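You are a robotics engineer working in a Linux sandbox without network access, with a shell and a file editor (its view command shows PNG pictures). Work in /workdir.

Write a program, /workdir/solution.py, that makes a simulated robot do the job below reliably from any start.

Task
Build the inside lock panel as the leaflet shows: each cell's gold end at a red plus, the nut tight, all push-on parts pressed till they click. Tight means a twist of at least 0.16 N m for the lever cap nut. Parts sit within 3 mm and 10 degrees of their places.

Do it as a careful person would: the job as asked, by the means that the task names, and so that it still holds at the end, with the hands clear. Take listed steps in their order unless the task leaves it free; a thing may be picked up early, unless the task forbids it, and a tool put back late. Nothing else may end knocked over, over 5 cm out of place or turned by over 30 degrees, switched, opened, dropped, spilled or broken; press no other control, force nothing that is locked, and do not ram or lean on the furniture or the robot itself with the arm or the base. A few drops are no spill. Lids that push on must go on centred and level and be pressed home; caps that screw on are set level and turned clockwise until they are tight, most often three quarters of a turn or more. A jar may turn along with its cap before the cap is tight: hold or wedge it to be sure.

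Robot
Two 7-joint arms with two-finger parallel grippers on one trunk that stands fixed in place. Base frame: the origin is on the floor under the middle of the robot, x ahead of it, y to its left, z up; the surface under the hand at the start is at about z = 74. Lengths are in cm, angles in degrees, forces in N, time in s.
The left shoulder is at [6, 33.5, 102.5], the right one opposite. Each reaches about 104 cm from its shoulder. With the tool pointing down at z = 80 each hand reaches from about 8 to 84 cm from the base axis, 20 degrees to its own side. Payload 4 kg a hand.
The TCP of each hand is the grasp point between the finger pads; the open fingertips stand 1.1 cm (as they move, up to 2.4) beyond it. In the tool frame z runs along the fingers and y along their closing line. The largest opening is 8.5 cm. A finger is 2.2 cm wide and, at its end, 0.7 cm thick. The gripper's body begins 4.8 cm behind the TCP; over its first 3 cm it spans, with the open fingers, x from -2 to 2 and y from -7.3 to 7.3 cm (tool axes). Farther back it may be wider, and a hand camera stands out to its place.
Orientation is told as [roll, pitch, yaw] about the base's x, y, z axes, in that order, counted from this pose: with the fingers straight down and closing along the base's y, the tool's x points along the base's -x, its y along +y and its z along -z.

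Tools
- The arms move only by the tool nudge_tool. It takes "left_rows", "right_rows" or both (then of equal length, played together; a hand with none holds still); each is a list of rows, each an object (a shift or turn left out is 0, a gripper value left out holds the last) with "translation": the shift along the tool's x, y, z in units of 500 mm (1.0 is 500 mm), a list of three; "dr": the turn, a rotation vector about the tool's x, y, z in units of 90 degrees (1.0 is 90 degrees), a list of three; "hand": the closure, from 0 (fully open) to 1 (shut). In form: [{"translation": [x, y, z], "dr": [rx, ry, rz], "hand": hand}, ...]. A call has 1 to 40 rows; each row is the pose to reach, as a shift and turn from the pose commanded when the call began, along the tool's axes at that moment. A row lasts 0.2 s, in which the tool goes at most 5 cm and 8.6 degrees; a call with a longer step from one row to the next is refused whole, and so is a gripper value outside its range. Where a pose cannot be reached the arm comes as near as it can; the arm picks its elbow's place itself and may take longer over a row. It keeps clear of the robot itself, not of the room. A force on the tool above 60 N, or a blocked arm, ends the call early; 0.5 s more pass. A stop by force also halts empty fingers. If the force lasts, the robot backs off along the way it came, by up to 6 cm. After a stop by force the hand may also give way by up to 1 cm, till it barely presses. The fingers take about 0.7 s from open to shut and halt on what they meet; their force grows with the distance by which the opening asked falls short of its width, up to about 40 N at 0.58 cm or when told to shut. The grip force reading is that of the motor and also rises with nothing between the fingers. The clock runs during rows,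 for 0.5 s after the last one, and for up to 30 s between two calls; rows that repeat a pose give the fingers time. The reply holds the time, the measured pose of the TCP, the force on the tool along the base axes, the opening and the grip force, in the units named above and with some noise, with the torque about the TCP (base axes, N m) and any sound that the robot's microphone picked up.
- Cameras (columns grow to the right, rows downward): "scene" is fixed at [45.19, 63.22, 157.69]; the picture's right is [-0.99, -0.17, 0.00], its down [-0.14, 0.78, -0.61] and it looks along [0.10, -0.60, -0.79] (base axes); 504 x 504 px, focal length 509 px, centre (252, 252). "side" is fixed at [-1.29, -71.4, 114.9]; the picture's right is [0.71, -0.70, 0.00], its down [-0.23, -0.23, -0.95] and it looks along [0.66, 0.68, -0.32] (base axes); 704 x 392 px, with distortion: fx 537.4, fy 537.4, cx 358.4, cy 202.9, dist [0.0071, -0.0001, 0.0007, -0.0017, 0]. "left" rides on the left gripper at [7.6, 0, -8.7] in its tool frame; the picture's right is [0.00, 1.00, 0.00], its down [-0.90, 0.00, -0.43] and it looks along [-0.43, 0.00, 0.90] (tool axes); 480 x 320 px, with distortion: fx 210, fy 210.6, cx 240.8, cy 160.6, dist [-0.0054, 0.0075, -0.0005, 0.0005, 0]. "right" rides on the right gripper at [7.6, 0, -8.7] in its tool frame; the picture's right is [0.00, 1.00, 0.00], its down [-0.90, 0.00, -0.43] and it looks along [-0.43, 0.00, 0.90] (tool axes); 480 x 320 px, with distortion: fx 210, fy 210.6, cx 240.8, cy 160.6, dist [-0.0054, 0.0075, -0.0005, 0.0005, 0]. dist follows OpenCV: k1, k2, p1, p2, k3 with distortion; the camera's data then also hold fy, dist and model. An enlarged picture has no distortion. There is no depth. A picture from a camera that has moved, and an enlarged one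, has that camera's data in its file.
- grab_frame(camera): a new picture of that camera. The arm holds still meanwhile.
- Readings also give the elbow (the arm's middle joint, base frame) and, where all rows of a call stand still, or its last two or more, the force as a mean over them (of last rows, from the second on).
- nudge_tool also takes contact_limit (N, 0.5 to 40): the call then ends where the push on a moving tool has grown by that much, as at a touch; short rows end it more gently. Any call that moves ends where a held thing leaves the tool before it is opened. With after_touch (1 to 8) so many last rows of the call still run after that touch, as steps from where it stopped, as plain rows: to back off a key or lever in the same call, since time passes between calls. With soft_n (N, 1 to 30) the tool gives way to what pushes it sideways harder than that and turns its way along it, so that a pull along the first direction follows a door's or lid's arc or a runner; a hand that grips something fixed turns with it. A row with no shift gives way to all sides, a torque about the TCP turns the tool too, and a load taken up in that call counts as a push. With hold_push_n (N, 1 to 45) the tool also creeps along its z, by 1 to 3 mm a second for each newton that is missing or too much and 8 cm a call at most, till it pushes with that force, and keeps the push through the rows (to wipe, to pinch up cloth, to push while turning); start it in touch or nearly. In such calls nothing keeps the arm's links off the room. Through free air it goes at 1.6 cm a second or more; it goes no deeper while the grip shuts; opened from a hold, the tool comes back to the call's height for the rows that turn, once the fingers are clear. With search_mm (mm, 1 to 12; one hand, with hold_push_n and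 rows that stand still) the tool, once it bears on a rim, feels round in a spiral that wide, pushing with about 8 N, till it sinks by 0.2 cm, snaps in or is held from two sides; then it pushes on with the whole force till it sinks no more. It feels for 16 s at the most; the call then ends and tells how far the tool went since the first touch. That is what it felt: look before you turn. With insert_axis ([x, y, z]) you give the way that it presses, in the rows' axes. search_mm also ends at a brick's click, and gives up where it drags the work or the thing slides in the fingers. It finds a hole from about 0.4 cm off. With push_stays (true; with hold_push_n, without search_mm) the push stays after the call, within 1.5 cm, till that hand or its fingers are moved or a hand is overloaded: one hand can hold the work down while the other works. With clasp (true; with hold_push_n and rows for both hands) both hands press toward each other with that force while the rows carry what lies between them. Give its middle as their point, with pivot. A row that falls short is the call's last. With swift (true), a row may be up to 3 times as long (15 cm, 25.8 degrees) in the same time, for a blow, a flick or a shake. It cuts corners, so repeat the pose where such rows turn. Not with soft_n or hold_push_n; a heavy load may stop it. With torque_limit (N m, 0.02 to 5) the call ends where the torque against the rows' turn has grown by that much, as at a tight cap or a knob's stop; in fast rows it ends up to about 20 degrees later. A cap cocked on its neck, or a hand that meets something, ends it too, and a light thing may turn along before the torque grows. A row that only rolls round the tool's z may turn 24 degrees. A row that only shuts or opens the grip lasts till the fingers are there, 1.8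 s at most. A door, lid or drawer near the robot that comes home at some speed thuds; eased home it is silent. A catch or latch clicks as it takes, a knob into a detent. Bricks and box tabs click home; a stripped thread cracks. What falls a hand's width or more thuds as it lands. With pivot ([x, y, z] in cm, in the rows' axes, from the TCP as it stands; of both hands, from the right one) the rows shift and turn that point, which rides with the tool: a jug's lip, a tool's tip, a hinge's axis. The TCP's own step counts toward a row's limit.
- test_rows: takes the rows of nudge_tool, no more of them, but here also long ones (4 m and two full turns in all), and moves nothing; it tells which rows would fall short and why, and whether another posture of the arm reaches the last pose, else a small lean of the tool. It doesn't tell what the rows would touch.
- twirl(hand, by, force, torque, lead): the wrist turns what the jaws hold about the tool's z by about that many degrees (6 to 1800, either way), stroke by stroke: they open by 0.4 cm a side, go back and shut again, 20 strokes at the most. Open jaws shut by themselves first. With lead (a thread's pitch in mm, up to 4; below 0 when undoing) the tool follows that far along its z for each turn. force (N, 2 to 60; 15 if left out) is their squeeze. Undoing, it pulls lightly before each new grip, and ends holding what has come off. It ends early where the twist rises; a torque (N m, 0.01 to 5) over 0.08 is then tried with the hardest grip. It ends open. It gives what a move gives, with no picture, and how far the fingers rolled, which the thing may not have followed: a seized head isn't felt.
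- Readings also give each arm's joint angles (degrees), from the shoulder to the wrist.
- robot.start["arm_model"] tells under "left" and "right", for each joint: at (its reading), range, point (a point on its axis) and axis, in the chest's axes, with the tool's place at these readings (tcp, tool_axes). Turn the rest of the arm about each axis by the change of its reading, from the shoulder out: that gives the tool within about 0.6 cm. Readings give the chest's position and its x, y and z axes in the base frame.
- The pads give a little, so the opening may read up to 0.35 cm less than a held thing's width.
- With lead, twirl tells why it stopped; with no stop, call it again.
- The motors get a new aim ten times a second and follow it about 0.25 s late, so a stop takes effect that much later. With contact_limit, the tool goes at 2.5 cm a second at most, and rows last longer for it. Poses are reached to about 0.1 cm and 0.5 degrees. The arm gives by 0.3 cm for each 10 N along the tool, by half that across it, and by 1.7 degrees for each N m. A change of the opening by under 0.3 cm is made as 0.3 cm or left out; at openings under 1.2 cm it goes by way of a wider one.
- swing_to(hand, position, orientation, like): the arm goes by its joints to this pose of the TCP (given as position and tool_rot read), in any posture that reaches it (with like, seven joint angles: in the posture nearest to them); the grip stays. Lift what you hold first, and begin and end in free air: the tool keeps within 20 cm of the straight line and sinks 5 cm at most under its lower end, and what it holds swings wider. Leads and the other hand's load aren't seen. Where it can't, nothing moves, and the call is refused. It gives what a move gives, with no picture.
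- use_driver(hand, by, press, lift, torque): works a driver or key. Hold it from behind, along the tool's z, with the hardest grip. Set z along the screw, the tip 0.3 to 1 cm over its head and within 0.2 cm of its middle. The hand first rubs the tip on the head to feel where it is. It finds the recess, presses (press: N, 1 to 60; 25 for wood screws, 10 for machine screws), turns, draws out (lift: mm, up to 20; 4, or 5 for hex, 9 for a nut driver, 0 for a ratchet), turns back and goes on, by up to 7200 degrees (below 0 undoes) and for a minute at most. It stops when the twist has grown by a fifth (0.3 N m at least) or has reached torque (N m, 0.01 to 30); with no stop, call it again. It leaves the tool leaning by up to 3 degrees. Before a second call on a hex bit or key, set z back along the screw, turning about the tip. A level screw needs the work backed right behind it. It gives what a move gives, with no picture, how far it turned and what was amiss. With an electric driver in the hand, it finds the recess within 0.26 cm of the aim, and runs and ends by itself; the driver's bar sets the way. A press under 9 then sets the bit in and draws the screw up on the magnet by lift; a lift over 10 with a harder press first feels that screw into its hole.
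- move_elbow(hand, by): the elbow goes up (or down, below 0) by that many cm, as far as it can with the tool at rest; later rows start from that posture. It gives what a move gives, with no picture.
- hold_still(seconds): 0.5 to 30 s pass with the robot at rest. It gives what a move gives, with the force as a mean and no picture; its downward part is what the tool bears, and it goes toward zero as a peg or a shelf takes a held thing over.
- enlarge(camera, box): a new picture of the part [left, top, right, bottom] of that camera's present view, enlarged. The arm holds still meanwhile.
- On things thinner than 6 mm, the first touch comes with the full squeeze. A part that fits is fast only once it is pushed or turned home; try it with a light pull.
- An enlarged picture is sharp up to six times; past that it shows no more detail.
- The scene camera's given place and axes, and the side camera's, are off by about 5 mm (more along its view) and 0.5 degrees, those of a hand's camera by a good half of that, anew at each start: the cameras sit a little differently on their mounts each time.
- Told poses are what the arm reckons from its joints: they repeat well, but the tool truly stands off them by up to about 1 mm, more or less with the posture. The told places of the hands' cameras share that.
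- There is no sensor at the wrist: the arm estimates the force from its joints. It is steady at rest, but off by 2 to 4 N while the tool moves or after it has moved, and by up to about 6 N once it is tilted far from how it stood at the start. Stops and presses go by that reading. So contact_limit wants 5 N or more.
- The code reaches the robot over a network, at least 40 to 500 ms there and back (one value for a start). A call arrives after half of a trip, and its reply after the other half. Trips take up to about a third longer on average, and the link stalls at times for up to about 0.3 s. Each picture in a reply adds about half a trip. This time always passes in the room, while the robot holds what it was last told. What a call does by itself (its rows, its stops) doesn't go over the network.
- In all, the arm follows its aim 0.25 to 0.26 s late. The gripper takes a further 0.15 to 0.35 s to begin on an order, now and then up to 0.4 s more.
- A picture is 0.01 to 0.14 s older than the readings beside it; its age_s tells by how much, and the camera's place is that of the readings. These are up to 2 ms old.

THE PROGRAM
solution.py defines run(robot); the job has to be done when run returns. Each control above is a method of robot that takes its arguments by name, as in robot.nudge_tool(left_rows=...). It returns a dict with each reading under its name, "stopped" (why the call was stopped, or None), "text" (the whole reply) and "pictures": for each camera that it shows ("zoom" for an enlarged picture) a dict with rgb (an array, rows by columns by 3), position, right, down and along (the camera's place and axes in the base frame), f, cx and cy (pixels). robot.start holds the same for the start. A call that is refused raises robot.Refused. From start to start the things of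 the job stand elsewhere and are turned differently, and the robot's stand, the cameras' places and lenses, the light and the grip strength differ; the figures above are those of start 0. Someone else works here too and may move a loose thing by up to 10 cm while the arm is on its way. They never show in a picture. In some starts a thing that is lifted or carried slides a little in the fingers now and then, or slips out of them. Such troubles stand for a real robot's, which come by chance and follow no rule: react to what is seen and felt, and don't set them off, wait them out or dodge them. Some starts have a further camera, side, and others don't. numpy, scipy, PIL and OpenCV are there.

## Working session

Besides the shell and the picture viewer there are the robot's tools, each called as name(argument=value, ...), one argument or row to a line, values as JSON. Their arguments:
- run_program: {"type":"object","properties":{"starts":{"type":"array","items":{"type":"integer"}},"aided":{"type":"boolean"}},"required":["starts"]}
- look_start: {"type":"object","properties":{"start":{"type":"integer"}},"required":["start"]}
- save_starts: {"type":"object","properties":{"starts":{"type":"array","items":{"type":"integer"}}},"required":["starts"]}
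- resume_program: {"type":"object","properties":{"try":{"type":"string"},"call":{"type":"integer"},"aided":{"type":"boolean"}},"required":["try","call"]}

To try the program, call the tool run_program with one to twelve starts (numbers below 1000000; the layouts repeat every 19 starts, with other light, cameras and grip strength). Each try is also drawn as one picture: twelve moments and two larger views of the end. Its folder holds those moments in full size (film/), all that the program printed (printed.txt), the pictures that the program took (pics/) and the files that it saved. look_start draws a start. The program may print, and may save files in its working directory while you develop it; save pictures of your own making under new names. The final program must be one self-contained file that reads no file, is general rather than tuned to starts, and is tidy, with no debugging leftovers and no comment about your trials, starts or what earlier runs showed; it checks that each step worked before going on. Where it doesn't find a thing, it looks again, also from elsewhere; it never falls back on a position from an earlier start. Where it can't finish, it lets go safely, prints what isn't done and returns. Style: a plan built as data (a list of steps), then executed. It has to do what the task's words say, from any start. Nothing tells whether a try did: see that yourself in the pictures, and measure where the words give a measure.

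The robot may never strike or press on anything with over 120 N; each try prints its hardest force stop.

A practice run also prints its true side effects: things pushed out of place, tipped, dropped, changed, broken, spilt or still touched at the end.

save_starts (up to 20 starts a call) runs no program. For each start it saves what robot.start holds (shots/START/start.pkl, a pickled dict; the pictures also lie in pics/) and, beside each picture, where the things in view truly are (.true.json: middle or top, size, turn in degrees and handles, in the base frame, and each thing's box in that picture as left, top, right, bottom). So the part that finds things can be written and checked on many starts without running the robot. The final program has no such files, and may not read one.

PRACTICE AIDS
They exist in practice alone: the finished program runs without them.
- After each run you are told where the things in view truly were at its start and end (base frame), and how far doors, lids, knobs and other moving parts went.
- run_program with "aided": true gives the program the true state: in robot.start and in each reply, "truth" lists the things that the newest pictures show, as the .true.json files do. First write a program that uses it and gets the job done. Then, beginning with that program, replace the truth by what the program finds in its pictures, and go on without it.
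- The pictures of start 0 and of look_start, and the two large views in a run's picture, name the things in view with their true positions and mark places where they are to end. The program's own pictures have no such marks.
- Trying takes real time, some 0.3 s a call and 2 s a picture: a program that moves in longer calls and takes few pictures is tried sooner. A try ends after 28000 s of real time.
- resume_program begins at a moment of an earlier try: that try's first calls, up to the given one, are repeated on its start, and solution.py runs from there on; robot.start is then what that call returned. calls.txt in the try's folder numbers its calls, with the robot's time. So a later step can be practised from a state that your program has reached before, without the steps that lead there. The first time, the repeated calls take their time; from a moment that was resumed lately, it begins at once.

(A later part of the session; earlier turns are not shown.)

```bash
cd /workdir; cat src/e_chart.py src/f_route.py
```

```text
# ---------------------------------------------------------------- the table from above

# Log ratios (red to green, blue to green) of each colour, once the table's own colour is divided out.
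HUES = {"green": (-0.7, -0.7), "orange": (0.7, -1.05), "gold": (0.5, -0.95), "brown": (0.65, -0.5),
        "red": (1.2, -0.25), "blue": (-0.22, 0.5)}
TABLE_TINT = np.exp((-0.16, 0.0, 0.11))


def table_colour(rgb):
    """The colour of the light blue table top in a picture."""
    pixels = rgb[::4, ::4].reshape(-1, 3) + 1.0
    red, green, blue = np.log(pixels).T
    plain = (green > np.log(50)) & (blue - green < 0.4) & (blue - green > -0.1) & (green - red < 0.55)
    if plain.sum() < 50:
        return np.median(pixels, axis=0)
    blueness = (blue - red)[plain]
    return np.median(pixels[plain][blueness > np.percentile(blueness, 88) - 0.12], axis=0)


def likeness(colour, relative):
    """How far colours relative to the table's are the named one, from 0 to 1; "other" is all that is not table."""
    red, green, blue = np.moveaxis(np.log((relative + 0.04) / 1.04), -1, 0)
    if colour == "dark":
        return np.clip((-0.15 - blue) / 0.5, 0, 1)
    if colour == "table":
        return 1 - likeness("other", relative)
    if colour == "other":
        off = np.maximum(np.hypot(red - green, blue - green) / 0.2, np.maximum(red / 0.45, -green / 1.1))
        return np.clip(3 * off - 1.3, 0, 1)
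    a, b = np.array(HUES[colour]) / np.dot(HUES[colour], HUES[colour])
    along, across = a * (red - green) + b * (blue - green), a * (blue - green) - b * (red - green)
    return np.clip((along - 1.5 * np.abs(across) - 0.2) / 0.3, 0, 1)


def colours_agree(kind, T, view):
    """The least share of any colour's probes that show it."""
    shares = [1.0]
    for colour, points in kind.probes.items():
        points = apply(T, points)
        points = points[view.shows(points)]
        if len(points):
            seen = view.colours(view.project(points)[None]) / (TABLE_TINT * table_colour(view.rgb)[1])
            shares.append(likeness(colour, seen).mean())
    return min(shares)


def measure(kind, T, view, span=0.8):
    """The pose of a thing that lies near T, and how well the picture confirms it."""
    middle = apply(T, kind.shape.middle)
    yaws = np.arange(-4, 5) * 10 / kind.shape.size if kind.period else [0]
    T = search(kind.shape, [about(middle, turn(Z, yaw)) @ T for yaw in yaws], view, span)[0]
    T = refine(kind.shape, T, [view], (0.3, 0.3, 0, 0, 0, 4 if kind.period else 0))
    return T, agreement(kind.shape, T, [view]) * (colours_agree(kind, T, view) > 0.3)


def recognise(kind, view, spot):
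    """The best pose for a thing of this kind near a spot on the table, and how well the picture confirms it."""
    guesses = search(kind.shape, [shift(*spot) @ T for T in kind.looks()], view, 2.0)
    return max((measure(kind, T, view) for T in guesses[:6]), key=lambda result: result[1])


def triangulate(kind, T, views):
    """From two views, the pose of a thing that may lie on or against another, and how well they confirm it."""
    middle = apply(T, kind.shape.middle)
    fits = [[measure(kind, about(middle, turn(Z, yaw)) @ T, view) for view in views] for yaw in (0, 180)]
    seeds, shares = zip(*max(fits, key=lambda fit: sum(share for _, share in fit)))
    spin = 4 if kind.period else 0
    level = refine(kind.shape, seeds[0], views, (0.3, 0.3, 0, 0, 0, spin), seeds=seeds)
    frame = shift(*middle) @ turn(Z, heading(seeds[0][:3, 0]))
    free = refine(kind.shape, seeds[0], views, (0.5, 0.5, 0.6, 0, 8 * (kind is CELL), spin), frame, seeds)
    lifted = apply(free, kind.shape.middle)[2] - middle[2] > 0.17
    T = free if lifted and agreement(kind.shape, free, views) > kind.sure else level
    return T, min(measure(kind, T, view)[1] for view in views)


def evidence(kind, T, views):
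    """How much the pictures speak for a thing of this kind in this pose, to set against other kinds."""
    return sum(float(np.sum(confirmed(kind.shape, measure(kind, T, view)[0], [view]) - 0.35)) for view in views)


def disc(radius):
    return cv2.getStructuringElement(cv2.MORPH_ELLIPSE, (2 * round(radius) + 1,) * 2)


class Chart:
    """A plan view round a frame on the table, in colours relative to the table's own."""

    def __init__(self, frame, half_size, scale):
        self.frame, self.scale = frame, scale
        self.half = np.array(half_size) * scale
        self.x, self.y = np.meshgrid(np.arange(-self.half[0], self.half[0] + 1) / scale,
                                     np.arange(self.half[1], -self.half[1] - 1, -1) / scale)
        self.colour = np.ones(self.x.shape + (3,), np.float32)
        self.slant = np.full(self.x.shape, np.inf)

    def view(self):
        x, y, z = self.frame[:3, :3].T
        return View(dict(position=self.frame[:3, 3] + 1000 * z, right=x, down=-y, along=-z, f=1000 * self.scale,
                         cx=self.half[0] + 0.5, cy=self.half[1] + 0.5, rgb=160 * np.minimum(self.colour, 2)), np.eye(4))

    def pixels(self, points):
        return self.half + apply(inverse(self.frame), points)[..., :2] * (self.scale, -self.scale)

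    def at(self, values, points):
        col, row = np.clip(np.round(self.pixels(points)).astype(int), 0, 2 * self.half).T
        return values[row, col]

    def near(self, point, radius):
        x, y, _ = apply(inverse(self.frame), point)
        return np.hypot(self.x - x, self.y - y) < radius

    def footprint(self, shape, T, margin):
        mask = np.zeros(self.x.shape, np.uint8)
        for solid in shape.solids or shape.marks:
            cv2.fillConvexPoly(mask, cv2.convexHull(np.round(self.pixels(apply(T, solid))).astype(np.int32)), 1)
        return cv2.dilate(mask, disc(margin * self.scale)) > 0

    def add(self, view, fresh=False):
        """Draw in what this view shows more from above than earlier ones; a fresh one prevails anyhow."""
        points = apply(self.frame, np.stack([self.x, self.y, np.full_like(self.x, 0.7)], -1))
        slant = np.linalg.norm((points - view.eye)[..., :2], axis=-1) / (view.eye[2] - points[..., 2])
        use = (slant < np.maximum(self.slant, 0.6 * fresh)) & (slant < 1.3)
        use[use] = view.shows(points[use])
        colours = view.colours(view.project(points)) / table_colour(view.rgb)
        bare = (use & (likeness("other", colours) < 1)).astype(np.float32)[..., None]
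        shade, share = (cv2.blur(v, (8 * self.scale + 1,) * 2) + 0.03 for v in (colours * bare, bare.repeat(3, 2)))
        self.colour[use], self.slant[use] = (colours * share / shade)[use], slant[use]

    def best_match(self, kind, likely):
        """The score and the pose of the best match for a thing of this kind, with each place weighted as likely."""
        view = self.view()
        edges = [cv2.GaussianBlur(m, (0, 0), 0.8) for m in edge_maps(view, 1)]
        clues = {colour: cv2.blur(likeness(colour, self.colour).astype(np.float32), (3, 3)) for colour in kind.probes}
        poses = [self.frame @ T for T in kind.looks()]
        best, which = np.zeros(self.x.shape, np.float32), np.zeros(self.x.shape, int)
        for i, T in enumerate(poses):
            _, uv, normals = edges_of(kind.shape, T, view)
            score = slid_sum([edges[b] for b in direction_bins(normals)], uv, self.half) / len(uv)
            for colour, points in kind.probes.items():
                score *= 0.1 + slid_sum([clues[colour]] * len(points), view.project(apply(T, points)), self.half) / len(points)
            which[score > best] = i
            best = np.maximum(best, score)
        best *= likely
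        spot = np.unravel_index(best.argmax(), best.shape)
        return best[spot], shift(*self.frame[:3, :3] @ (self.x[spot], self.y[spot], 0.0)) @ poses[which[spot]]


class Table(Chart):
    """The chart round the panel, and how high things stand on it."""

    def __init__(self, panel):
        super().__init__(shift(*panel[:3, 3]), (32, 66), 8)
        self.level = panel[2, 3]
        self.fixed = np.zeros(self.x.shape, np.float32)
        for low, high in PANEL_BLOCKS:
            self.fixed[self.footprint(Shape([lattice(low, high, 50)]), panel, 0)] = high[2]
        self.open = self.fixed == 0
        self.others = self.things()
        self.raise_walls(0.0)

    def raise_walls(self, tall):
        self.heights = np.maximum(self.fixed, tall)
        self.headroom = cv2.dilate(np.maximum(self.heights, LOOSE_HEIGHT), disc(2 * self.scale)) + 1.5

    def things(self):
        """Where the colour is not the table's, or an edge shows."""
        light = np.log(self.colour.mean(2) + 0.04)
        return (likeness("other", self.colour) > 0.5) | (cv2.morphologyEx(light, cv2.MORPH_GRADIENT, disc(1)) > 0.12)

    def news(self):
        """How much shows round each place that is not one of the other things known to lie there."""
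        return cv2.blur((self.things() & self.open & ~self.others).astype(np.float32), (self.scale + 3,) * 2)

    def find_borders(self):
        """Tell the wide stretches that are not table: the floor in front, and the tall things at the back."""
        things = (self.things() & (self.fixed == 0)).astype(np.uint8)
        wide = cv2.morphologyEx(cv2.morphologyEx(things, cv2.MORPH_CLOSE, disc(3)), cv2.MORPH_OPEN, disc(4.5 * self.scale))
        front = self.x[0, (things.mean(0) > 0.45) & (self.x[0] < -10)].max(initial=-22)
        self.open = (wide == 0) & (self.fixed == 0) & (np.abs(self.y) < 63) & (self.x > front) & (self.x < 28)
        wide |= cv2.dilate(wide, disc(2 * self.scale)) & things
        back = cv2.dilate(wide * ((self.x > 12) & (np.abs(self.y) < 62)) | (self.x > 28), disc(0.6 * self.scale))
        self.raise_walls(np.minimum(3.0 * cv2.distanceTransform(back, cv2.DIST_L2, 5) / self.scale, 27))

    def erase(self, kind, T):
        self.colour[self.footprint(kind.shape, T, 0.5)] = 1.0

    def clears(self, points, poses):
        """Whether these points of a hand pass well over everything in each of the poses."""
        points = np.vstack([apply(T, points) for T in poses])
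        return bool(np.all(points[:, 2] - self.level > self.at(self.headroom, points)))

    def room(self, bare):
        return cv2.distanceTransform(bare.astype(np.uint8), cv2.DIST_L2, 5) / self.scale

    def free_spots(self, radius):
        """A few places near the panel with this much bare table round them."""
        room = self.room(self.open & ~self.things())
        worth = np.where(room > radius, 4 * np.minimum(room, radius + 5) - np.hypot(self.x + 8, self.y), -np.inf)
        spots = []
        while len(spots) < 7 and worth.max() > -np.inf:
            spot = np.unravel_index(worth.argmax(), worth.shape)
            spots.append(self.frame @ shift(self.x[spot], self.y[spot]))
            worth[self.near(spots[-1][:3, 3], 9)] = -np.inf
        return spots


# ---------------------------------------------------------------- choosing holds

STOP_COST = 2.0


@dataclass(eq=False)
class Hold:
    """A way to hold a part: the tool's pose in the part's frame, the width between the fingers, and whether it fits so."""
    tool: np.ndarray
    width: float
    fits: bool

    def __post_init__(self):
        self.tool = self.tool @ DOWN @ shift(z=-tip_length(self.width))
        self.opening = min(self.width + 1.1, FULL_OPENING)
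        self.points = np.vstack([hand_points(self.opening), lattice((-1.1, 0, 0), (1.1, 0, tip_length(self.width)), 3)])


@dataclass(eq=False)
class Load:
    """A part in a hand, with its pose in the tool frame."""
    kind: Kind
    hold: Hold
    pose: np.ndarray


def holds_of(kind):
    holds = []
    if kind.grip:
        width, tips, across = kind.grip
        holds = [Hold(shift(z=tips) @ turn(Z, across + flip), width, True) for flip in (0, 180)]
    # Tilted fingers reach farther, and can roll a part over. They take a low part with their lower corner.
    tilts, corner = (0, 15, 25, 35), 0.7
    if len(kind.rests) > 1 or kind.tipped is not None:
        tilts, corner = (0, 15, 35, 55), 0.0 if kind.shape.size > 3 else 0.4
    for rest, sides in kind.rests:
        for (across, width), flip, tilt in itertools.product(sides, (0, 180), np.union1d(tilts, np.negative(tilts))):
            tips = shift(z=0.2 + (1.1 - corner) * abs(math.sin(math.radians(tilt))))
            tool = tips @ turn(Z, across + flip) @ turn(Y, tilt) @ shift(x=-corner * np.sign(tilt))
            holds.append(Hold(inverse(rest) @ tool, width, False))
    return holds


class Route:
    """Chooses the arm and the hold for a part, and where to set it down if no hold takes it straight to its seat."""

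    def __init__(self, table, arms, kind, T, failed):
        self.table, self.kind, self.start, self.failed = table, kind, T, failed
        self.options = list(itertools.product(arms, holds_of(kind)))
        top = apply(T, kind.shape.corners)[:, 2].max() - table.level
        others = table.things() & table.open & ~table.footprint(kind.shape, T, max(0.55, 0.3 * top))
        self.crowding = np.clip(1 - table.room(~others) / 0.8, 0, 1)

    def reach_cost(self, arm, T):
        tilt = angle(T[:3, 2], -Z)
        ease = min(arm.ease(T), arm.ease(shift(z=8) @ T)) if tilt < 62 else 0
        if ease <= 0:
            return np.inf
        tries = sum(a is arm and distance(T, P) < 12 and turn_between(T, P) < 20 for a, P in self.failed)
        return 2 * (1 - ease) ** 2 + tilt / 50 + abs(arm.posture(T)[1][6]) / 600 + 1.5 * tries

    def cost(self, arm, hold, T):
        cost = self.reach_cost(arm, T @ hold.tool)
        if cost == np.inf:
            return cost
        points = apply(T @ hold.tool, hold.points)
        height = points[:, 2] - self.table.level
        depth = (self.table.at(self.table.heights, points) - height).max()
        if height.min() < -0.05 or depth > 1.5:
            return np.inf
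        crowding = self.table.at(self.crowding, points[height < LOOSE_HEIGHT])
        return cost + 10 * max(depth, 0) + 3 * crowding.max(initial=0) + 0.02 * crowding.sum()

    def costs(self, T):
        """For each option, its least cost with the part lying at T, and the twin of T that has it."""
        twins = self.kind.twins(T)
        table = np.array([[self.cost(arm, hold, P) for P in twins] for arm, hold in self.options])
        return table.min(1), [twins[i] for i in table.argmin(1)]

    def places(self, margin, poses):
        """These poses, at each of a few free spots on the table."""
        return [spot @ T for spot in self.table.free_spots(self.kind.shape.size / 2 + margin) for T in poses]

    def last_leg(self, arm, hold, seat, ends):
        """The cost of ending with this hold, and where: at the seat, or for a fallen part tipped over at one of the ends."""
        if self.kind.tipped is None:
            return self.reach_cost(arm, seat @ hold.tool) if hold.fits else np.inf, seat
        drop = max(0.0, 0.1 - apply(self.kind.tipped @ hold.tool, hold.points)[:, 2].min())
        ends = [shift(z=drop) @ T for T in ends if drop < 0.6]
        return min(((self.cost(arm, hold, T) + 2 * drop, T) for T in ends), key=lambda end: end[0], default=(np.inf, None))

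    def first_leg(self, seat):
        """The arm, the hold, the part's pose for that hold, where to take it, and whether this leg is the last."""
        here, twins = self.costs(self.start)
        ends = [] if self.kind.tipped is None else self.places(3, [turn(Z, yaw) @ self.kind.tipped for yaw in range(0, 360, 30)])
        final, ends = zip(*(self.last_leg(arm, hold, seat, ends) for arm, hold in self.options))
        value, targets = np.array(final), ends
        if (here + final).min() > here.min() + STOP_COST:
            stops = [self.costs(T) for T in self.places(2, self.kind.ways_to_lie(30))]
            there = np.array([costs for costs, _ in stops]).reshape(-1, len(final))
            for _ in range(3 * bool(stops)):
                via = there + (there + value).min(1, keepdims=True) + STOP_COST
                value = np.minimum(final, via.min(0))
                targets = [ends[i] if final[i] <= value[i] else stops[k][1][i] for i, k in enumerate(via.argmin(0))]
        best = int((here + value).argmin())
        if here[best] + value[best] == np.inf:
            raise Trouble(f"no hand can take the {self.kind.name} where it lies")
        return *self.options[best], twins[best], targets[best], final[best] <= value[best]

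    def way_down(self, arm, hold):
        """The best pose in which to leave the held part on the table."""
        poses = self.places(3, self.kind.ways_to_lie(30))
        costs = [self.cost(arm, hold, T) for T in poses]
        if min(costs, default=np.inf) == np.inf:
            raise Trouble(f"there is no room to put the {self.kind.name} down")
        return poses[int(np.argmin(costs))]
```

```bash
cd /workdir; cat src/g_work.py src/h_plan.py
```

```text
# ---------------------------------------------------------------- moving about and finding things

class Bench:
    """The arms, and what they have seen of the table."""

    def __init__(self, robot):
        self.link = Link(robot)
        self.arms = [Arm(self.link, "right"), Arm(self.link, "left")]
        self.panel = self.shell = shift(54, 0, TABLE_HEIGHT)
        self.table = Table(self.panel)
        self.polarity, self.aim = [], None

    def travel(self, arm, goal):
        """Go to the goal by the lowest way that clears everything, with the other arm out of the way."""
        self.aim = arm, goal
        for other in self.arms:
            if other is not arm and distance(other.pose, other.rest) > 2:
                self.cross(other, other.rest)
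        self.cross(arm, goal)

    def cross(self, arm, goal):
        points = hand_points(arm.opening)
        if arm.load:
            points = np.vstack([points, apply(arm.load.pose, lattice(*arm.load.kind.shape.box, 2))])
        for height in self.table.level + np.arange(6, 40, 2):
            start, end = arm.raised(arm.pose, height), arm.raised(goal, height)
            if self.table.clears(points, arm.arc(start, end)):
                break
        stopped = distance(arm.pose, start) > 0.1 and arm.move(start, 2.5)
        stopped = stopped or arm.swing(end)
        stopped = stopped or distance(end, goal) > 0.1 and arm.move(goal, 2.0, contact_limit=12)
        if stopped:
            raise Trouble(f"the {arm.name} hand was stopped on its way: {stopped}")

    def nearer_arm(self, point):
        return self.arms[bool(point[1] > self.panel[1, 3])]

    def hover(self, arm, target, span, yaws=None, lean=(0.0, 0.0, 0.0)):
        """Bring the arm's camera `span` from the target; False if no pose for that is free and within reach."""
        if yaws is None:
            yaws = sorted(range(0, 360, 30), key=lambda yaw: abs(wrap(yaw - arm.yaw)))
        for T in arm.viewpoints(target, span, yaws, lean):
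            if self.table.clears(hand_points(arm.opening), [T]):
                self.travel(arm, T)
                return True
        return False

    def read_polarity(self, panel, view):
        """On which side of each slot its red plus is."""
        chart = Chart(panel @ shift(y=np.mean(SLOTS), z=SIGN_Z - 0.7), (3, 5), 12)
        chart.add(view)
        _, _, sizes, middles = cv2.connectedComponentsWithStats((likeness("red", chart.colour) > 0.5).astype(np.uint8))
        signs = [(row, col) for (col, row), size in zip(middles[1:], sizes[1:, 4]) if size > 0.2 * chart.scale ** 2]
        return [1 if col > chart.half[0] else -1 for _, col in sorted(signs, reverse=True)]

    def find_panel(self):
        """Find the board, and by the plus signs which end has the cell bay."""
        chart = Chart(self.panel, (32, 40), 4)
        for arm in self.arms:
            for y in (-18, 2):
                if self.hover(arm, apply(self.panel, (0, arm.side * y, 0)), 44, [arm.side * 90]):
                    chart.add(arm.picture([30, 0, 450, 280]))
            _, board = chart.best_match(BOARD, chart.slant < np.inf)
            for panel in sorted(BOARD.twins(board), key=lambda T: -T[1, 1]):
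                self.table = Table(panel)
                bay = apply(panel, (0, BAY, 3))
                if self.hover(arm, bay, 24, [arm.side * yaw for yaw in (90, 75, 105)]):
                    self.polarity = self.read_polarity(panel, arm.look(bay, 7))
                    if len(self.polarity) == len(SLOTS):
                        self.panel = panel
                        return
        raise Trouble("the panel was not found")

    def calibrate(self, arm):
        """Look at the panel from several sides; gives its pose as this arm has it, and sets the camera's mount."""
        shape, views = panel_shape(self.polarity), []
        for y, yaw, lean in ((-9, 90, 0), (9, 90, 22), (9, 180, 0), (-9, 180, -22), (-9, 270, 0), (9, 270, 22)):
            target = apply(self.panel, (0, y, 3))
            yaws = [arm.side * (yaw + k) for k in (0, -15, 15)]
            if self.hover(arm, target, 24, yaws, np.cross(Z, arm.outward(target)) * lean * arm.side):
                views.append(arm.look(apply(self.panel, rectangle(4, 7, 3, y=y)), 0.2))
        while len(views) >= 3:
            panel, mount = calibrate(shape, self.panel, views)
            shares = [agreement(shape, view.pose @ inverse(view.told @ mount) @ panel, [view]) for view in views]
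            if min(shares) > 0.25:
                arm.mount = mount
                return panel
            views.pop(int(np.argmin(shares)))
        raise Trouble(f"the {arm.name} camera did not see the panel well enough")

    def survey(self, arm):
        """Chart this arm's half of the table."""
        for x, y in ((-11, 50), (-11, 30), (-11, 10), (11, 10), (11, 30), (11, 50)):
            if self.hover(arm, apply(self.table.frame, (x, arm.side * y, 0)), 38, [arm.side * 90]):
                self.table.add(arm.picture([100, 0, 380, 187]), fresh=True)

    def prepare(self):
        right, left = self.arms
        for arm in self.arms:
            arm.move(arm.raised(arm.pose, TABLE_HEIGHT + 30))
        self.find_panel()
        self.panel = self.shell = self.calibrate(right)
        self.table = Table(self.panel)
        self.survey(right)
        left.offset = (self.panel - self.calibrate(left))[:3, 3]
        self.survey(left)
        self.table.find_borders()

    def look_round(self, point):
        """Chart anew what lies round this point."""
        spot = np.array([point[0], point[1], self.table.level])
        for arm in sorted(self.arms, key=lambda arm: arm is not self.nearer_arm(spot)):
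            if self.hover(arm, spot, 34):
                self.table.add(arm.look(spot, 16), fresh=True)
                return

    def examine(self, kinds, spot):
        """Which of these kinds lies at the spot and in what pose, from two close views; None if none does."""
        arm = self.nearer_arm(spot)
        if not self.hover(arm, spot, 24):
            return None
        margin = kinds[0].shape.size / 2 + 3.5
        views = [arm.look(spot, margin)]
        self.table.add(views[0], fresh=True)
        found = [(kind, T) for kind in kinds for T, share in [recognise(kind, views[0], spot)] if share >= kind.sure]
        if not found:
            return None
        kind, T = found[0]
        across = turn(Z, heading(T[:3, 0]) + 90)[:3, 0]
        asides = [shift(*step) @ arm.pose for step in (9 * across, -9 * across, 8 * X, -8 * X, 8 * Y, -8 * Y)]
        aside = next((P for P in asides if arm.ease(P) > 0 and self.table.clears(hand_points(arm.opening), [P])), None)
        if aside is not None and not arm.move(aside):
            views.append(arm.look(apply(T, kind.shape.middle), margin))
            found = [(kind, P) for kind, T in found for P, share in [triangulate(kind, T, views)] if share > 0.8 * kind.sure]
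        return max(found, key=lambda option: evidence(*option, views), default=None)

    def find(self, part):
        """How and where a loose part lies. Where it has newly turned up, it may have fallen over."""
        table = self.table
        for survey in (False, True):
            for arm in self.arms if survey else ():
                self.survey(arm)
            untried = table.open.copy()
            for _ in range(4):
                news = table.news()
                matches = [(*table.best_match(part, untried * (0.6 + news)), part)]
                if news.max() > 0.5:
                    matches += [(*table.best_match(kind, untried * 1.6 * news), kind) for kind in part.fallen]
                _, T, kind = max(matches, key=lambda match: match[0])
                spot = np.array([*apply(T, kind.shape.middle)[:2], table.level])
                found = self.examine([part] + part.fallen if table.at(news, spot) > 0.5 else [part], spot)
                if found:
                    table.others &= ~table.footprint(found[0].shape, found[1], 1.0)
                    return found
                untried &= ~table.near(spot, 1.5)
                self.look_round(spot)
        raise Trouble(f"the {part.name} was not found")


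# ---------------------------------------------------------------- handling parts

NUT_TORQUE = 0.3


class Builder(Bench):
    def __init__(self, robot):
        super().__init__(robot)
        self.fitted, self.busy = [], None

    def confirm(self, arm, kind, T):
        """The pose of the part under the hand, which must still be there."""
        T, share = measure(kind, T, arm.look(apply(T, kind.shape.corners), 1.2))
        if share < 0.75 * kind.sure:
            raise Trouble(f"the {kind.name} is not where it was seen")
        return T

    def pick(self, arm, hold, kind, T):
        arm.grip(hold.opening)
        self.travel(arm, shift(z=7) @ T @ hold.tool)
        T = self.confirm(arm, kind, T)
        arm.settle(shift(z=LOOSE_HEIGHT) @ T @ hold.tool)
        arm.move(T @ hold.tool, 0.4, contact_limit=7)
        T = self.confirm(arm, kind, T)
        if distance(arm.pose, T @ hold.tool) > (0.35 if hold.fits else 0.6):
            raise Trouble(f"the fingers did not get round the {kind.name}")
        arm.grip(0)
        if abs(arm.opening - hold.width) > 0.25:
            raise Trouble(f"the fingers did not close on the {kind.name}")
        seen, meant = inverse(arm.pose) @ T, inverse(hold.tool)
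        x, _, z = apply(seen, kind.shape.middle) - apply(meant, kind.shape.middle)
        arm.load = Load(kind, hold, shift(x, 0, z) @ meant)
        self.table.erase(kind, T)
        arm.move(shift(z=3) @ arm.pose, 1.0)
        self.inspect(arm)

    def inspect(self, arm):
        """Measure how the part sits in the fingers."""
        load = arm.load
        kind, T = load.kind, arm.pose @ load.pose
        if abs(arm.opening - load.hold.width) > 0.3:
            raise Trouble(f"the {kind.name} has slipped from the fingers")
        view = arm.look(apply(T, kind.shape.corners), 0.8)
        pads = arm.pose @ shift(z=tip_length(arm.opening) - 0.4)
        seeds = search(kind.shape, [T], view, 0.5, pads[:3, :2].T)
        T = refine(kind.shape, T, [view], (0.3, 0.3, 0.05, 0.5, 2, 3 if kind.period else 0), pads, seeds)
        if agreement(kind.shape, T, [view]) < 0.7 * kind.sure:
            raise Trouble(f"the {kind.name} has shifted in the fingers")
        load.pose = inverse(arm.pose) @ T

    def release(self, arm, room):
        arm.grip(arm.load.hold.width + room)
        arm.load = None

    def set_down(self, arm, T):
        """Leave the part in this pose on the table."""
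        self.travel(arm, shift(z=3) @ T @ inverse(arm.load.pose))
        self.inspect(arm)
        goal = T @ inverse(arm.load.pose)
        arm.settle(shift(z=0.8) @ goal)
        arm.move(shift(z=-0.05) @ goal, 0.12, contact_limit=6)
        self.release(arm, 1.1)
        arm.move(shift(z=5) @ arm.pose, 1.0)

    def align(self, arm, step):
        """Measure the shell by the marks round a seat, as it has some play on its board."""
        marks = panel_shape(self.polarity).marks + [BAY_LEDGE]
        marks += [apply(done.seat, mark) for done in self.fitted for mark in done.kind.shape.marks]
        x, y, _ = step.seat[:3, 3]
        view = arm.look(apply(self.shell, rectangle(3, 9.5, 3.5, x, y)), 0.3)
        view.blockers += [(self.shell @ done.seat, *np.subtract(done.kind.shape.box, 0.05 * Z)) for done in self.fitted]
        view.blockers.append((arm.pose @ arm.load.pose, *np.add(step.kind.shape.box, [[-0.1], [0.1]])))
        self.shell = refine(Shape(marks=marks), self.shell, [view], (0.1, 0.1, 0, 0, 0, 0.15), self.shell @ shift(x, y))

    def insert(self, arm, step):
        """Lower the part onto its seat; gives the seat's pose."""
        seat = self.panel @ step.seat
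        self.travel(arm, shift(z=step.clear + 2.5) @ seat @ inverse(arm.load.pose))
        for attempt in range(3):
            self.inspect(arm)
            self.align(arm, step)
            seat = self.shell @ step.seat
            goal = seat @ inverse(arm.load.pose)
            arm.move(shift(z=step.clear) @ goal, 0.8, contact_limit=8)
            if arm.pose[2, 3] - goal[2, 3] < step.clear + 0.3:
                arm.settle(shift(z=step.clear) @ goal)
                arm.move(shift(z=step.rides - 0.1) @ goal, 0.15, contact_limit=6)
            if arm.pose[2, 3] - goal[2, 3] > step.rides + 0.25 or (step.finish == "screw" and attempt):
                arm.push(10, search_mm=3)
            on = arm.pose[2, 3] - goal[2, 3] < step.rides + 0.25 or self.link.clicked
            if on and step.finish != "screw":
                return seat
            if on:
                arm.push(5)
                arm.move(about((arm.pose @ arm.load.pose)[:3, 3], turn(Z, -50)) @ arm.pose)
            if self.holds_fast(arm):
                return seat
            arm.move(shift(z=goal[2, 3] + step.clear + 2.5 - arm.pose[2, 3]) @ arm.pose, 0.8)
        raise Trouble(f"the {step.kind.name} does not go onto its seat")

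    def holds_fast(self, arm):
        """Whether the held part stays on its seat against a light pull. If not, it is left just off the seat."""
        low = arm.pose[2, 3]
        for _ in range(14):
            arm.move(shift(z=0.15) @ arm.pose)
            if arm.reading("force")[2] < -5:
                arm.push(3)
                return True
            if arm.pose[2, 3] - low > 0.6:
                break
        return False

    def touch(self, arm, step, seat):
        """Set the shut fingertips on the part; gives the pose that they have when it is home."""
        top = apply(seat, (0, 0, step.kind.shape.box[1][2]))
        home = tool_pose(top + tip_length(0) * Z, arm.yaw)
        arm.move(shift(z=step.rides + 1.2) @ home, 0.8)
        arm.grip(0)
        arm.settle(shift(z=step.rides + 0.8) @ home)
        arm.move(shift(z=-0.4) @ home, 0.15, contact_limit=6)
        return home

    def press(self, arm, step, seat):
        """Press the part home with the fingertips, harder step by step."""
        home = self.touch(arm, step, seat)
        for _ in range(20):
            arm.move(shift(z=-0.17) @ arm.pose, 0.1)
            force, height = arm.reading("force")[2], arm.pose[2, 3] - home[2, 3]
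            if force > (18 if self.link.clicked else 28 if step.finish == "push" and height < 0.1 else 49):
                break
        arm.move(shift(z=5) @ arm.pose, 1.0)
        if abs(height) > 0.25 or (step.finish == "click" and not self.link.clicked):
            raise Trouble(f"the {step.kind.name} did not go home")

    def screw(self, arm, step, seat):
        """Turn the nut on till a second try at the full twist hardly moves it, and feel that it is down."""
        self.release(arm, step.room)
        for _ in range(7):
            arm.move(tool_pose(apply(seat, (0, 0, 0.55 + tip_length(NUT.grip[0]))), arm.yaw), 0.2, contact_limit=8)
            reply = self.link.call("twirl", hand=arm.name, by=900, force=20, lead=1.0, torque=NUT_TORQUE)
            tight = "torque asked" in (reply["stopped"] or "") and abs(reply["fingers rolled"]) < 25
            if tight or arm.opening < NUT.grip[0] - 0.5:
                break
        home = self.touch(arm, step, seat)
        height = arm.pose[2, 3] - home[2, 3]
        arm.move(shift(z=4) @ arm.pose, 1.0)
        if not tight or abs(height) > 0.3:
            raise Trouble("the nut did not come tight")

    def fetch(self, step, failed):
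        """Get the part into a hand that can fit it, standing it up first if it has fallen over; gives that arm."""
        kind, T = self.find(step.kind)
        for _ in range(10):
            arm, hold, T, goal, last = Route(self.table, self.arms, kind, T, failed).first_leg(self.panel @ step.seat)
            self.busy = arm
            self.pick(arm, hold, kind, T)
            if last and kind is step.kind:
                return arm
            self.set_down(arm, goal)
            T = goal
            if last:
                self.recover(failed)
                kind, T = self.find(step.kind)
        raise Trouble(f"no way was found to take the {step.kind.name} to its seat")

    def finish(self, arm, step, seat):
        if step.finish == "screw":
            return self.screw(arm, step, seat)
        if step.finish != "push":
            arm.push(12 if step.finish == "click" else 8)
        self.release(arm, step.room)
        if step.finish == "lay":
            arm.move(shift(z=5) @ arm.pose, 1.0)
        else:
            self.press(arm, step, seat)

    def let_go(self, arm, failed):
        """Put down what the hand still holds, and lift it clear; gives the place that it was at."""
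        if arm.load:
            arm.grip(0)
        if arm.load and arm.opening > 0.3:
            kind, hold = arm.load.kind, arm.load.hold
            goal = Route(self.table, [arm], kind, arm.pose @ arm.load.pose, failed).way_down(arm, hold) @ hold.tool
            self.travel(arm, shift(z=4) @ goal)
            arm.move(shift(z=-0.1) @ goal, 0.2, contact_limit=6)
        arm.load = None
        arm.grip(min(arm.opening + 1.0, FULL_OPENING))
        place = arm.pose[:3, 3]
        arm.move(arm.raised(arm.pose, place[2] + 5), 1.0)
        return place

    def recover(self, failed):
        """Free the hand that was at work, and look at the place where it left the part."""
        if self.busy:
            place = self.let_go(self.busy, failed)
            self.busy = None
            self.look_round(place)

    def fit(self, step):
        failed = []
        self.table.others = self.table.things()
        for _ in range(7):
            try:
                self.recover(failed)
                arm = self.fetch(step, failed)
                self.link.clicked = False
                self.finish(arm, step, self.insert(arm, step))
                self.fitted.append(step)
                self.busy = None
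                return
            except Trouble as trouble:
                print(f"Trouble: {trouble}.")
                failed.append(self.aim)
        raise Trouble(f"the {step.kind.name} could not be fitted")

    def withdraw(self):
        """Put down whatever is still held, and take both hands away."""
        for arm in sorted(self.arms, key=lambda arm: arm is not self.busy):
            try:
                if arm is self.busy:
                    self.let_go(arm, [self.aim])
                self.cross(arm, arm.rest)
            except Trouble as trouble:
                print(f"The {arm.name} hand stays where it is, as {trouble}.")


# ---------------------------------------------------------------- the plan

@dataclass(eq=False)
class Step:
    """Fitting one part.

    seat: where it ends, in the panel's frame.
    clear: the height over the seat down to which it touches nothing.
    rides: the height over the seat at which it first comes to rest.
    finish: "lay" it on, "push" it home, press it till it gives a "click", or "screw" it tight.
    room: by how much the fingers may open there.
    """
    kind: Kind
    seat: np.ndarray
    clear: float
    rides: float
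    finish: str
    room: float = 1.0


def make_plan(polarity):
    """The leaflet's steps in their order."""
    cells = [Step(CELL, shift(0, y, 2.58) @ turn(Z, 90 - 90 * side), 1.7, 0.95, "push", 0.4) for y, side in zip(SLOTS, polarity)]
    return [
        Step(MODULE, shift(0, SOCKET, 1.33), 1.5, 0.5, "click", 0.6),
        *cells,
        Step(COVER, shift(0, BAY, 3.2), 1.3, 0.15, "click"),
        Step(LARGE_RING, shift(0, SPINDLE, 3.5), 1.6, 0.0, "lay"),
        Step(MEDIUM_RING, shift(0, BLADE, 3.5), 1.8, 0.0, "lay"),
        Step(SMALL_RING, shift(0, PIN, 3.5), 1.8, 0.0, "lay"),
        Step(LENS, shift(0, LAMP, 3.5), 1.1, 0.1, "click"),
        Step(BUTTON, shift(0, PIN, 4.3), 1.2, 0.1, "click"),
        Step(TURN_PIECE, shift(0, BLADE, 4.3), 1.2, 0.15, "click"),
        Step(LEVER, shift(0, SPINDLE, 4.3), 4.2, 0.05, "lay"),
        Step(NUT, shift(0, SPINDLE, 6.7), 1.9, 0.62, "screw"),
    ]


def run(robot):
    builder = Builder(robot)
    try:
        builder.prepare()
        for step in make_plan(builder.polarity):
            builder.fit(step)
    except Trouble as trouble:
        left = make_plan(builder.polarity or [1] * len(SLOTS))[len(builder.fitted):]
        print(f"Stopped, as {trouble}. Not fitted: {', '.join(step.kind.name for step in left)}.")
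    builder.withdraw()
```

```bash
cd /workdir; cat debug.py exp.py mk.sh lg.sh dev.py vw.py tv.py py; ls runs
```

```text
# ================= development wrapper (not part of the final program)
import pickle, time, traceback
np.set_printoptions(precision=2, suppress=True, linewidth=200)
def v6(T): return np.r_[T[:3,3],rotvec(T)]
class D:
    f=None; link=None; views=[]; depth=0; b=None; tag=''; truth={}
def log(*a):
    if D.f is None: D.f=open('log.txt','w')
    print(f"{D.link.readings.get('time_s',0) if D.link else 0:7.1f}",'  '*D.depth+' '.join(str(x) for x in a),file=D.f,flush=True)
_call=Link.call
def call(self,control,**a):
    D.link=self; self.n=getattr(self,'n',0)+1
    try: r=_call(self,control,**a)
    except Trouble as t: log('REFUSED',control,t); raise
    extra=[l.split(': the force on the tool changed')[0][:260] for l in r['text'].splitlines() if not l.startswith(('time_s','left_','right_','chest','stops so far')) and 'joints allow' not in l]
    opts={k:v for k,v in a.items() if not k.endswith('_rows') and k not in('like','position','orientation','hand','camera','box')}
    name=a.get('hand') or ('left' if 'left_rows' in a else 'right')
    if control in('nudge_tool','twirl','swing_to') and (extra or opts or D.tag in('press','holds_fast') or (D.tag=='pick' and 'hand' in a[name+'_rows'][0] if control=='nudge_tool' else 0)):
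        p=np.array(r[name+'_position'])
        if D.b: p=p+[x for x in D.b.arms if x.name==name][0].offset-D.b.panel[:3,3]-Z*tip_length(r[name+'_grip_width'])
        log(f'#{self.n}',control[:5],name[0],opts,'tip',p,'F',r[name+'_force'],'w',r[name+'_grip_width'],extra or '')
    for t in r.get('truth',[]): D.truth[t['name'] if t['name']!='battery cell' else (t['name'],*np.round(t['centre']))]=t
    return r
Link.call=call
_picture=Arm.picture
def picture(self,box):
    v=_picture(self,box)
    v.rec=dict(tag=D.tag,n=self.link.n,arm=self.name,told=v.told,f=v.f,centre=v.centre,rgb=v.rgb.astype(np.uint8),tool=self.pose,opening=self.opening,mount=self.mount,truth=self.link.readings.get('truth'))
    D.views.append(v.rec); D.view=v; return v
Arm.picture=picture
def wrapm(cls,name,after=None,before=None):
    f=getattr(cls,name)
    def g(self,*a,**k):
        old=D.tag; D.tag=name; t=time.process_time()
        if isinstance(self,Bench): D.b=self
        pre=before(self,*a) if before else None
        D.depth+=1
        try: r=f(self,*a,**k)
        except Trouble as e: D.depth-=1; log(name,'TROUBLE',e); D.tag=old; raise
        D.depth-=1; D.tag=old
        if after: after(self,r,pre,*a)
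        return r
    setattr(cls,name,g)
def rel(T): return (inverse(D.b.panel)@T)
def note(kind,T,view=None):
    view=view or D.view; view.rec.update(kind=kind.name,P=T); return round(agreement(kind.shape,T,[view]),2)
_recognise,_triangulate=recognise,triangulate
def recognise(kind,view,spot,*a):
    T,s=_recognise(kind,view,spot,*a); note(kind,T,view); log('recognise',kind.name,f'#{view.rec["n"]}',v6(rel(T)),round(s,2)); return T,s
def triangulate(kind,T,views):
    T,s=_triangulate(kind,T,views); note(kind,T,views[1]); log('triangulate',v6(rel(T)),round(s,2)); return T,s
_measure=measure
def measure(kind,T,view,*a,**k):
    P,s=_measure(kind,T,view,*a,**k)
    if D.tag=='confirm': note(kind,P,view); log('confirm',f'#{view.rec["n"]}',(P-T)[:3,3],round(s,2))
    return P,s
_refine=refine
def refine(shape,T,views,spread,frame=None,seeds=None):
    P=_refine(shape,T,views,spread,frame,seeds)
    if D.tag=='inspect':
        kind=[a.load.kind for a in D.b.arms if a.load][0]; free=_refine(shape,P,views,(.3,.3,.5,.5,4,spread[5]),frame)
        log('inspect',f'#{views[0].rec["n"]}',v6(inverse(frame)@P@inverse(T)@frame),'free',v6(inverse(frame)@free@inverse(T)@frame)[[0,2,4]],'ag',note(kind,P,views[0]),'y',round(apply(inverse(frame)@P,shape.middle)[1],2))
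    if D.tag=='align':
        log('align',f'#{views[0].rec["n"]}',v6(inverse(D.b.panel@inverse(T)@frame)@P@inverse(T)@frame)[[0,1,5]],'n',len(confirmed(shape,P,views)),'ag',round(agreement(shape,P,views),2)); views[0].rec.update(panel=P,blockers=views[0].blockers,marks=shape.marks)
    return P
wrapm(Bench,'find_panel',lambda s,r,p:log('panel',v6(s.panel),s.polarity))
wrapm(Bench,'calibrate',lambda s,r,p,a:log('calibrated',a.name,v6(r),v6(a.mount)))
for n in('survey','look_round','examine'): wrapm(Bench,n)
wrapm(Bench,'find',before=lambda s,k,*a:log('FIND',k.name,f'#{s.link.n}'))
wrapm(Route,'first_leg',lambda s,r,p,*a:log('route',r[0].name,'w',r[1].width,'fits',r[1].fits,'tilt',round(angle((r[2]@r[1].tool)[:3,2],-Z)),'cost',round(s.cost(r[0],r[1],r[2]),2),'to',v6(rel(r[3])),'last',r[4],'cpu',round(time.process_time()-p,1)),lambda *a:time.process_time())
wrapm(Builder,'pick',lambda s,r,p,a,*x:log('picked w',a.opening),lambda s,*a:log('PICK',f'#{s.link.n}'))
for n in('confirm','inspect','align'): wrapm(Builder,n)
for n in('set_down','insert','press','screw','recover','holds_fast'): wrapm(Builder,n,before=lambda s,*a,n=n:log(n.upper(),f'#{s.link.n}'))
wrapm(Builder,'fit',lambda s,r,p,st:log('DONE',st.kind.name))
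_run=run
def run(robot):
    try: _run(robot)
    except Exception: log(traceback.format_exc()); print(traceback.format_exc()[-120:])
    finally: pickle.dump(dict(views=D.views,panel=D.b.panel,polarity=D.b.polarity,chart=(np.minimum(D.b.table.colour,2)*120).astype(np.uint8)),open('data.pkl','wb')); log('cpu',time.process_time())

# fault injection: let a part go from a height with a tilted hand
FAULTS={}
_insert=Builder.insert
def insert(self,arm,step):
    todo=FAULTS.get(step.kind.name)
    if todo:
        tilt,h=todo.pop(0); spot=self.table.free_spots(5)[0]; T=None
        for yaw in sorted(range(0,360,30),key=lambda y:abs(wrap(y-arm.yaw))):
            T=tool_pose(spot[:3,3]+Z*h,yaw)@turn(Y,tilt)
            if arm.ease(T)>0.3 and self.table.clears(hand_points(arm.opening)[::1]*1,[shift(z=4)@T]): break
        self.travel(arm,T); log('INJECT DROP',step.kind.name,tilt,h); arm.grip(arm.opening+1.5); arm.grip(0)
        r=self.link.call('enlarge',camera='scene',box=[0,0,504,504])
        for t in r.get('truth',[]):
            if t['name']==step.kind.name: log('TRUTH',np.array(t['centre'])-self.panel[:3,3],'tilt',t['tilt'])
        raise Trouble('injected drop')
    return _insert(self,arm,step)
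Builder.insert=insert
FAULTS.update({'radio module':[(-60,8)],'lamp lens':[(-62,9),(30,12)],'privacy button':[(-62,9),(30,12)],'turn piece':[(-62,9),(30,12)],'lever cap nut':[(-62,9),(30,12)]})
_plan=make_plan
def make_plan(p): return [s for s in _plan(p) if s.kind not in(CELL,COVER)]
cd /workdir; cat src/[a-z]_*.py $1 > solution.py
#!/bin/sh
# lg.sh run from to : compact log
awk -v a=$2 -v b=$3 '$1>=a && $1<=b' runs/$1/log.txt | grep -E "${4:-INJECT|TRUTH|recogn|triang|route|TROUBLE|picked|stopped|DONE}" | grep -v -E "(pick|set_down|insert) TROUBLE|recognise.* 0.0$|recognise.* 0.[1-3][0-9]?$" | sed -E 's/ cpu.*//; s/ +/ /g; s/privacy |lamp |lever cap |radio //; s/ fits (True|False)//; s/\[ ?(-?[0-9.]+) (-?[0-9.]+) (-?[0-9.]+) [^]]*\]/[\1 \2 \3]/; s/recognise/rec/; s/triangulate/tri/' | cut -c1-110
import pickle,glob,os,time,sys
for _f in sorted(glob.glob('/workdir/src/[a-z]_*.py')): exec(compile(open(_f).read(),_f,'exec'))
def mkview(d,mount=np.eye(4)):
    t=d['told']; pic=dict(position=t[:3,3],right=t[:3,0],down=t[:3,1],along=t[:3,2],f=d['f'],cx=d['centre'][0]+.5,cy=d['centre'][1]+.5,rgb=d['rgb'])
    v=View(pic,mount,[(d['tool'],*b) for b in finger_boxes(d['opening'])]); v.d=d; return v
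def load(p): return pickle.load(open(p,'rb'))
def grid(ims,cols,out='view/m.png',sc=1.0):
    h=max(m.shape[0] for m in ims); w=max(m.shape[1] for m in ims); rows=(len(ims)+cols-1)//cols
    W=np.zeros((rows*h,cols*w,3),np.uint8)
    for i,m in enumerate(ims): W[(i//cols)*h:(i//cols)*h+m.shape[0],(i%cols)*w:(i%cols)*w+m.shape[1]]=m if m.ndim==3 else m[...,None]
    cv2.imwrite(out,cv2.resize(W,None,fx=sc,fy=sc,interpolation=cv2.INTER_AREA) if sc!=1 else W)
def bgr(v): return np.ascontiguousarray(v.rgb.astype(np.uint8)[:,:,::-1])
def label(im,t): cv2.putText(im,str(t),(3,14),0,0.5,(0,255,255),1,cv2.LINE_AA); return im
def draw(view,shape,T,im=None):
    im=bgr(view) if im is None else im
    p,f,n,w,o=match_edges(shape,T,view,3.0); uv=view.project(apply(T,p))
    for q,ww,oo in zip(uv,w,o): cv2.circle(im,tuple(np.round(q*8).astype(int)),7,(0,255,0) if ww>.2 and abs(oo)<1.5 else (0,0,255),-1,cv2.LINE_AA,3)
    return im
# usage: vw.py run:n,n,... [run:n...]   (n = call number, or a tag)
from dev import *
K={k.name:k for k in list(globals().values()) if isinstance(k,Kind)}
ims=[]; sc=0.7
for arg in sys.argv[1:]:
    if ':' not in arg: sc=float(arg); continue
    run,sel=arg.split(':'); sel=sel.split(','); d=load(f'runs/{run}/data.pkl')
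    for v in d['views']:
        if str(v['n']) in sel or v['tag'] in sel:
            w=mkview(v,v['mount'])
            if 'panel' in v:
                w.blockers=v['blockers']; S=Shape(marks=v['marks']); im=draw(w,S,v['panel'])
            else: im=draw(w,[k for n,k in K.items() if v['kind'].startswith(n) and (n!='cell' or 'cover' not in v['kind'])][0].shape,v['P']) if 'P' in v else bgr(w)
            ims.append(label(im,f"{run[4:]} {v['n']} {v['tag']}"))
grid(ims,4 if sc>0.55 else 6,sc=sc)
# tv.py run:n,n ... : pictures with true tilt of the nearest thing
exec(open('dev.py').read()); ims=[]
for arg in sys.argv[1:]:
    run,sel=arg.split(':'); d=load(f'runs/{run}/data.pkl')
    for v in d['views']:
        if str(v['n']) in sel.split(','):
            w=mkview(v,v['mount']); ts=v['truth'] or []
            t=min(ts,key=lambda t:np.linalg.norm(w.project(np.array(t['centre']))-(240,160))) if ts else dict(name='',tilt='')
            ims.append(label(bgr(w)[20:300,80:400].copy(),f"{v['n']} {t['name'][-6:]} {t['tilt']}"))
grid(ims,7,sc=0.62)
#!/bin/sh
cd /workdir; PYTHONPATH=/workdir:$PYTHONPATH exec python "$@"
002_start0
003_start0
004_start0
005_start0
005_start1
006_start13
007_start0
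007_start1
007_start11
007_start14
007_start16
007_start18
007_start2
007_start3
007_start4
007_start6
007_start8
007_start9
008_start14
009_start0
010_start0
011_start3
012_start3
013_start3
014_start3
015_start3
016_start3
017_start0
018_start0
018_start1
018_start2
018_start4
019_start10
019_start11
019_start3
019_start5
019_start6
019_start7
019_start8
019_start9
020_start7
021_start7
022_start7
023_start7
024_start7
025_start11
025_start12
025_start13
025_start14
025_start15
025_start16
025_start17
025_start18
025_start6
025_start7
025_start9
026_start0
026_start13
027_start0
027_start14
028_start0
028_start14
028_start18
028_start7
029_start0
029_start14
029_start18
029_start7
```

```bash
cd /workdir; grep -n -E "confirm.* 0.0$|FIND lamp|not found" runs/029_start18/log.txt | head -20; cat c7.py; cat fal0.py
```

```text
226:  710.4   FIND lamp lens #379
232:  736.1       confirm #389 [-0.01 -0.02  0.  ] 0.0
236:  750.7   FIND lamp lens #394
246:  768.6       confirm #402 [-0.05 -0.04  0.  ] 0.0
250:  782.3   FIND lamp lens #407
260:  802.0       confirm #415 [ 0.01 -0.07  0.  ] 0.0
264:  817.6   FIND lamp lens #420
274:  839.4       confirm #428 [ 0.02 -0.04  0.  ] 0.0
278:  857.0   FIND lamp lens #433
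299:  915.0   FIND lamp lens #463
319:  966.6   FIND lamp lens #492
338: 1021.4   FIND lamp lens #520
364: 1148.9   FIND lamp lens #590
384: 1216.0   FIND lamp lens #621
403: 1272.9   FIND lamp lens #651
418: 1364.9   find TROUBLE the lamp lens was not found
exec(open('dev.py').read()); np.set_printoptions(precision=2,suppress=True,linewidth=200)
K={k.name:k for k in list(globals().values()) if isinstance(k,Kind)}
rows={}
for run in sorted(glob.glob('runs/01[89]_*')+glob.glob('runs/025_*')):
    d=load(run+'/data.pkl')
    for v in d['views']:
        if v['tag'] in('confirm','examine') and 'P' in v and v.get('kind') in K:
            k=K[v['kind']]; w=mkview(v,v['mount'])
            if k not in(MODULE,CELL,LENS,BUTTON,COVER,TURN_PIECE,LEVER) or agreement(k.shape,v['P'],[w])<0.7: continue
            tc=table_colour(w.rgb); res=[]
            for t in(tc,tc[1]*np.exp([-0.16,0,0.11])):
                sh=[1]
                for c,p in k.probes.items():
                    p=apply(v['P'],p); p=p[w.shows(p)]
                    if len(p): sh.append(likeness(c,w.colours(w.project(p)[None])/t).mean())
                res.append(min(sh))
            rows.setdefault(k.name,[]).append(res)
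            if min(res)<0.55: print(run[5:],v['n'],k.name,np.round(res,2),tc.round(),np.log(w.colours(w.project(p)[None])[0].mean(0)/1)-np.log(w.colours(w.project(p)[None])[0].mean(0)[1]))
for k,r in rows.items(): print(k,len(r),np.percentile(r,[0,5,50],axis=0).T.ravel())
exec(open('dev.py').read()); exec(open('harness.py').read().split('class H')[0])
ims=[]
for run in sys.argv[1:]:
    d=load(f'runs/{run}/data.pkl'); vs=[v for v in d['views'] if v['tag'] in('s0','s1','s2','s3')]
    for a,b in zip(vs[::2],vs[1::2]):
        A,B=mkview(a,a['mount']),mkview(b,b['mount'])
        t=min([t for t in a['truth'] if t['name'] in NAMES],key=lambda t:np.linalg.norm(A.project(np.array(t['centre']))-(240,160))); k=NAMES[t['name']]
        spot=np.array([*t['centre'][:2],d['panel'][2,3]])+(0.5,-0.4,0); out=[]; res=[]
        for q in [k]+k.fallen:
            T,s=recognise(q,A,spot); e=evidence(q.shape,T,[A]); T2,s2=triangulate(q,T,[A,B]); e2=evidence(q.shape,T2,[A,B])
            out.append(f"{q.name[len(k.name)+1:][-6:] or 'up':6s} {s:.2f} {e:4.0f} |{s2:.2f} {e2:4.0f} y{heading(T2[:3,2]):4.0f} "); res.append((e*(s>=q.sure*.9),q,T2))
        if len(sys.argv)>9 or k in(NUT,TURN_PIECE): print(run[4:],a['n'],k.name[:6],f"{t['tilt']:3.0f}",' '.join(out)); _,q,T=max(res,key=lambda r:r[0])
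        if q is not k: ims+=[label(draw(A,q.shape,T),f"{a['n']} {q.name}")[:,80:400]]
grid(ims,6,sc=0.75)
```

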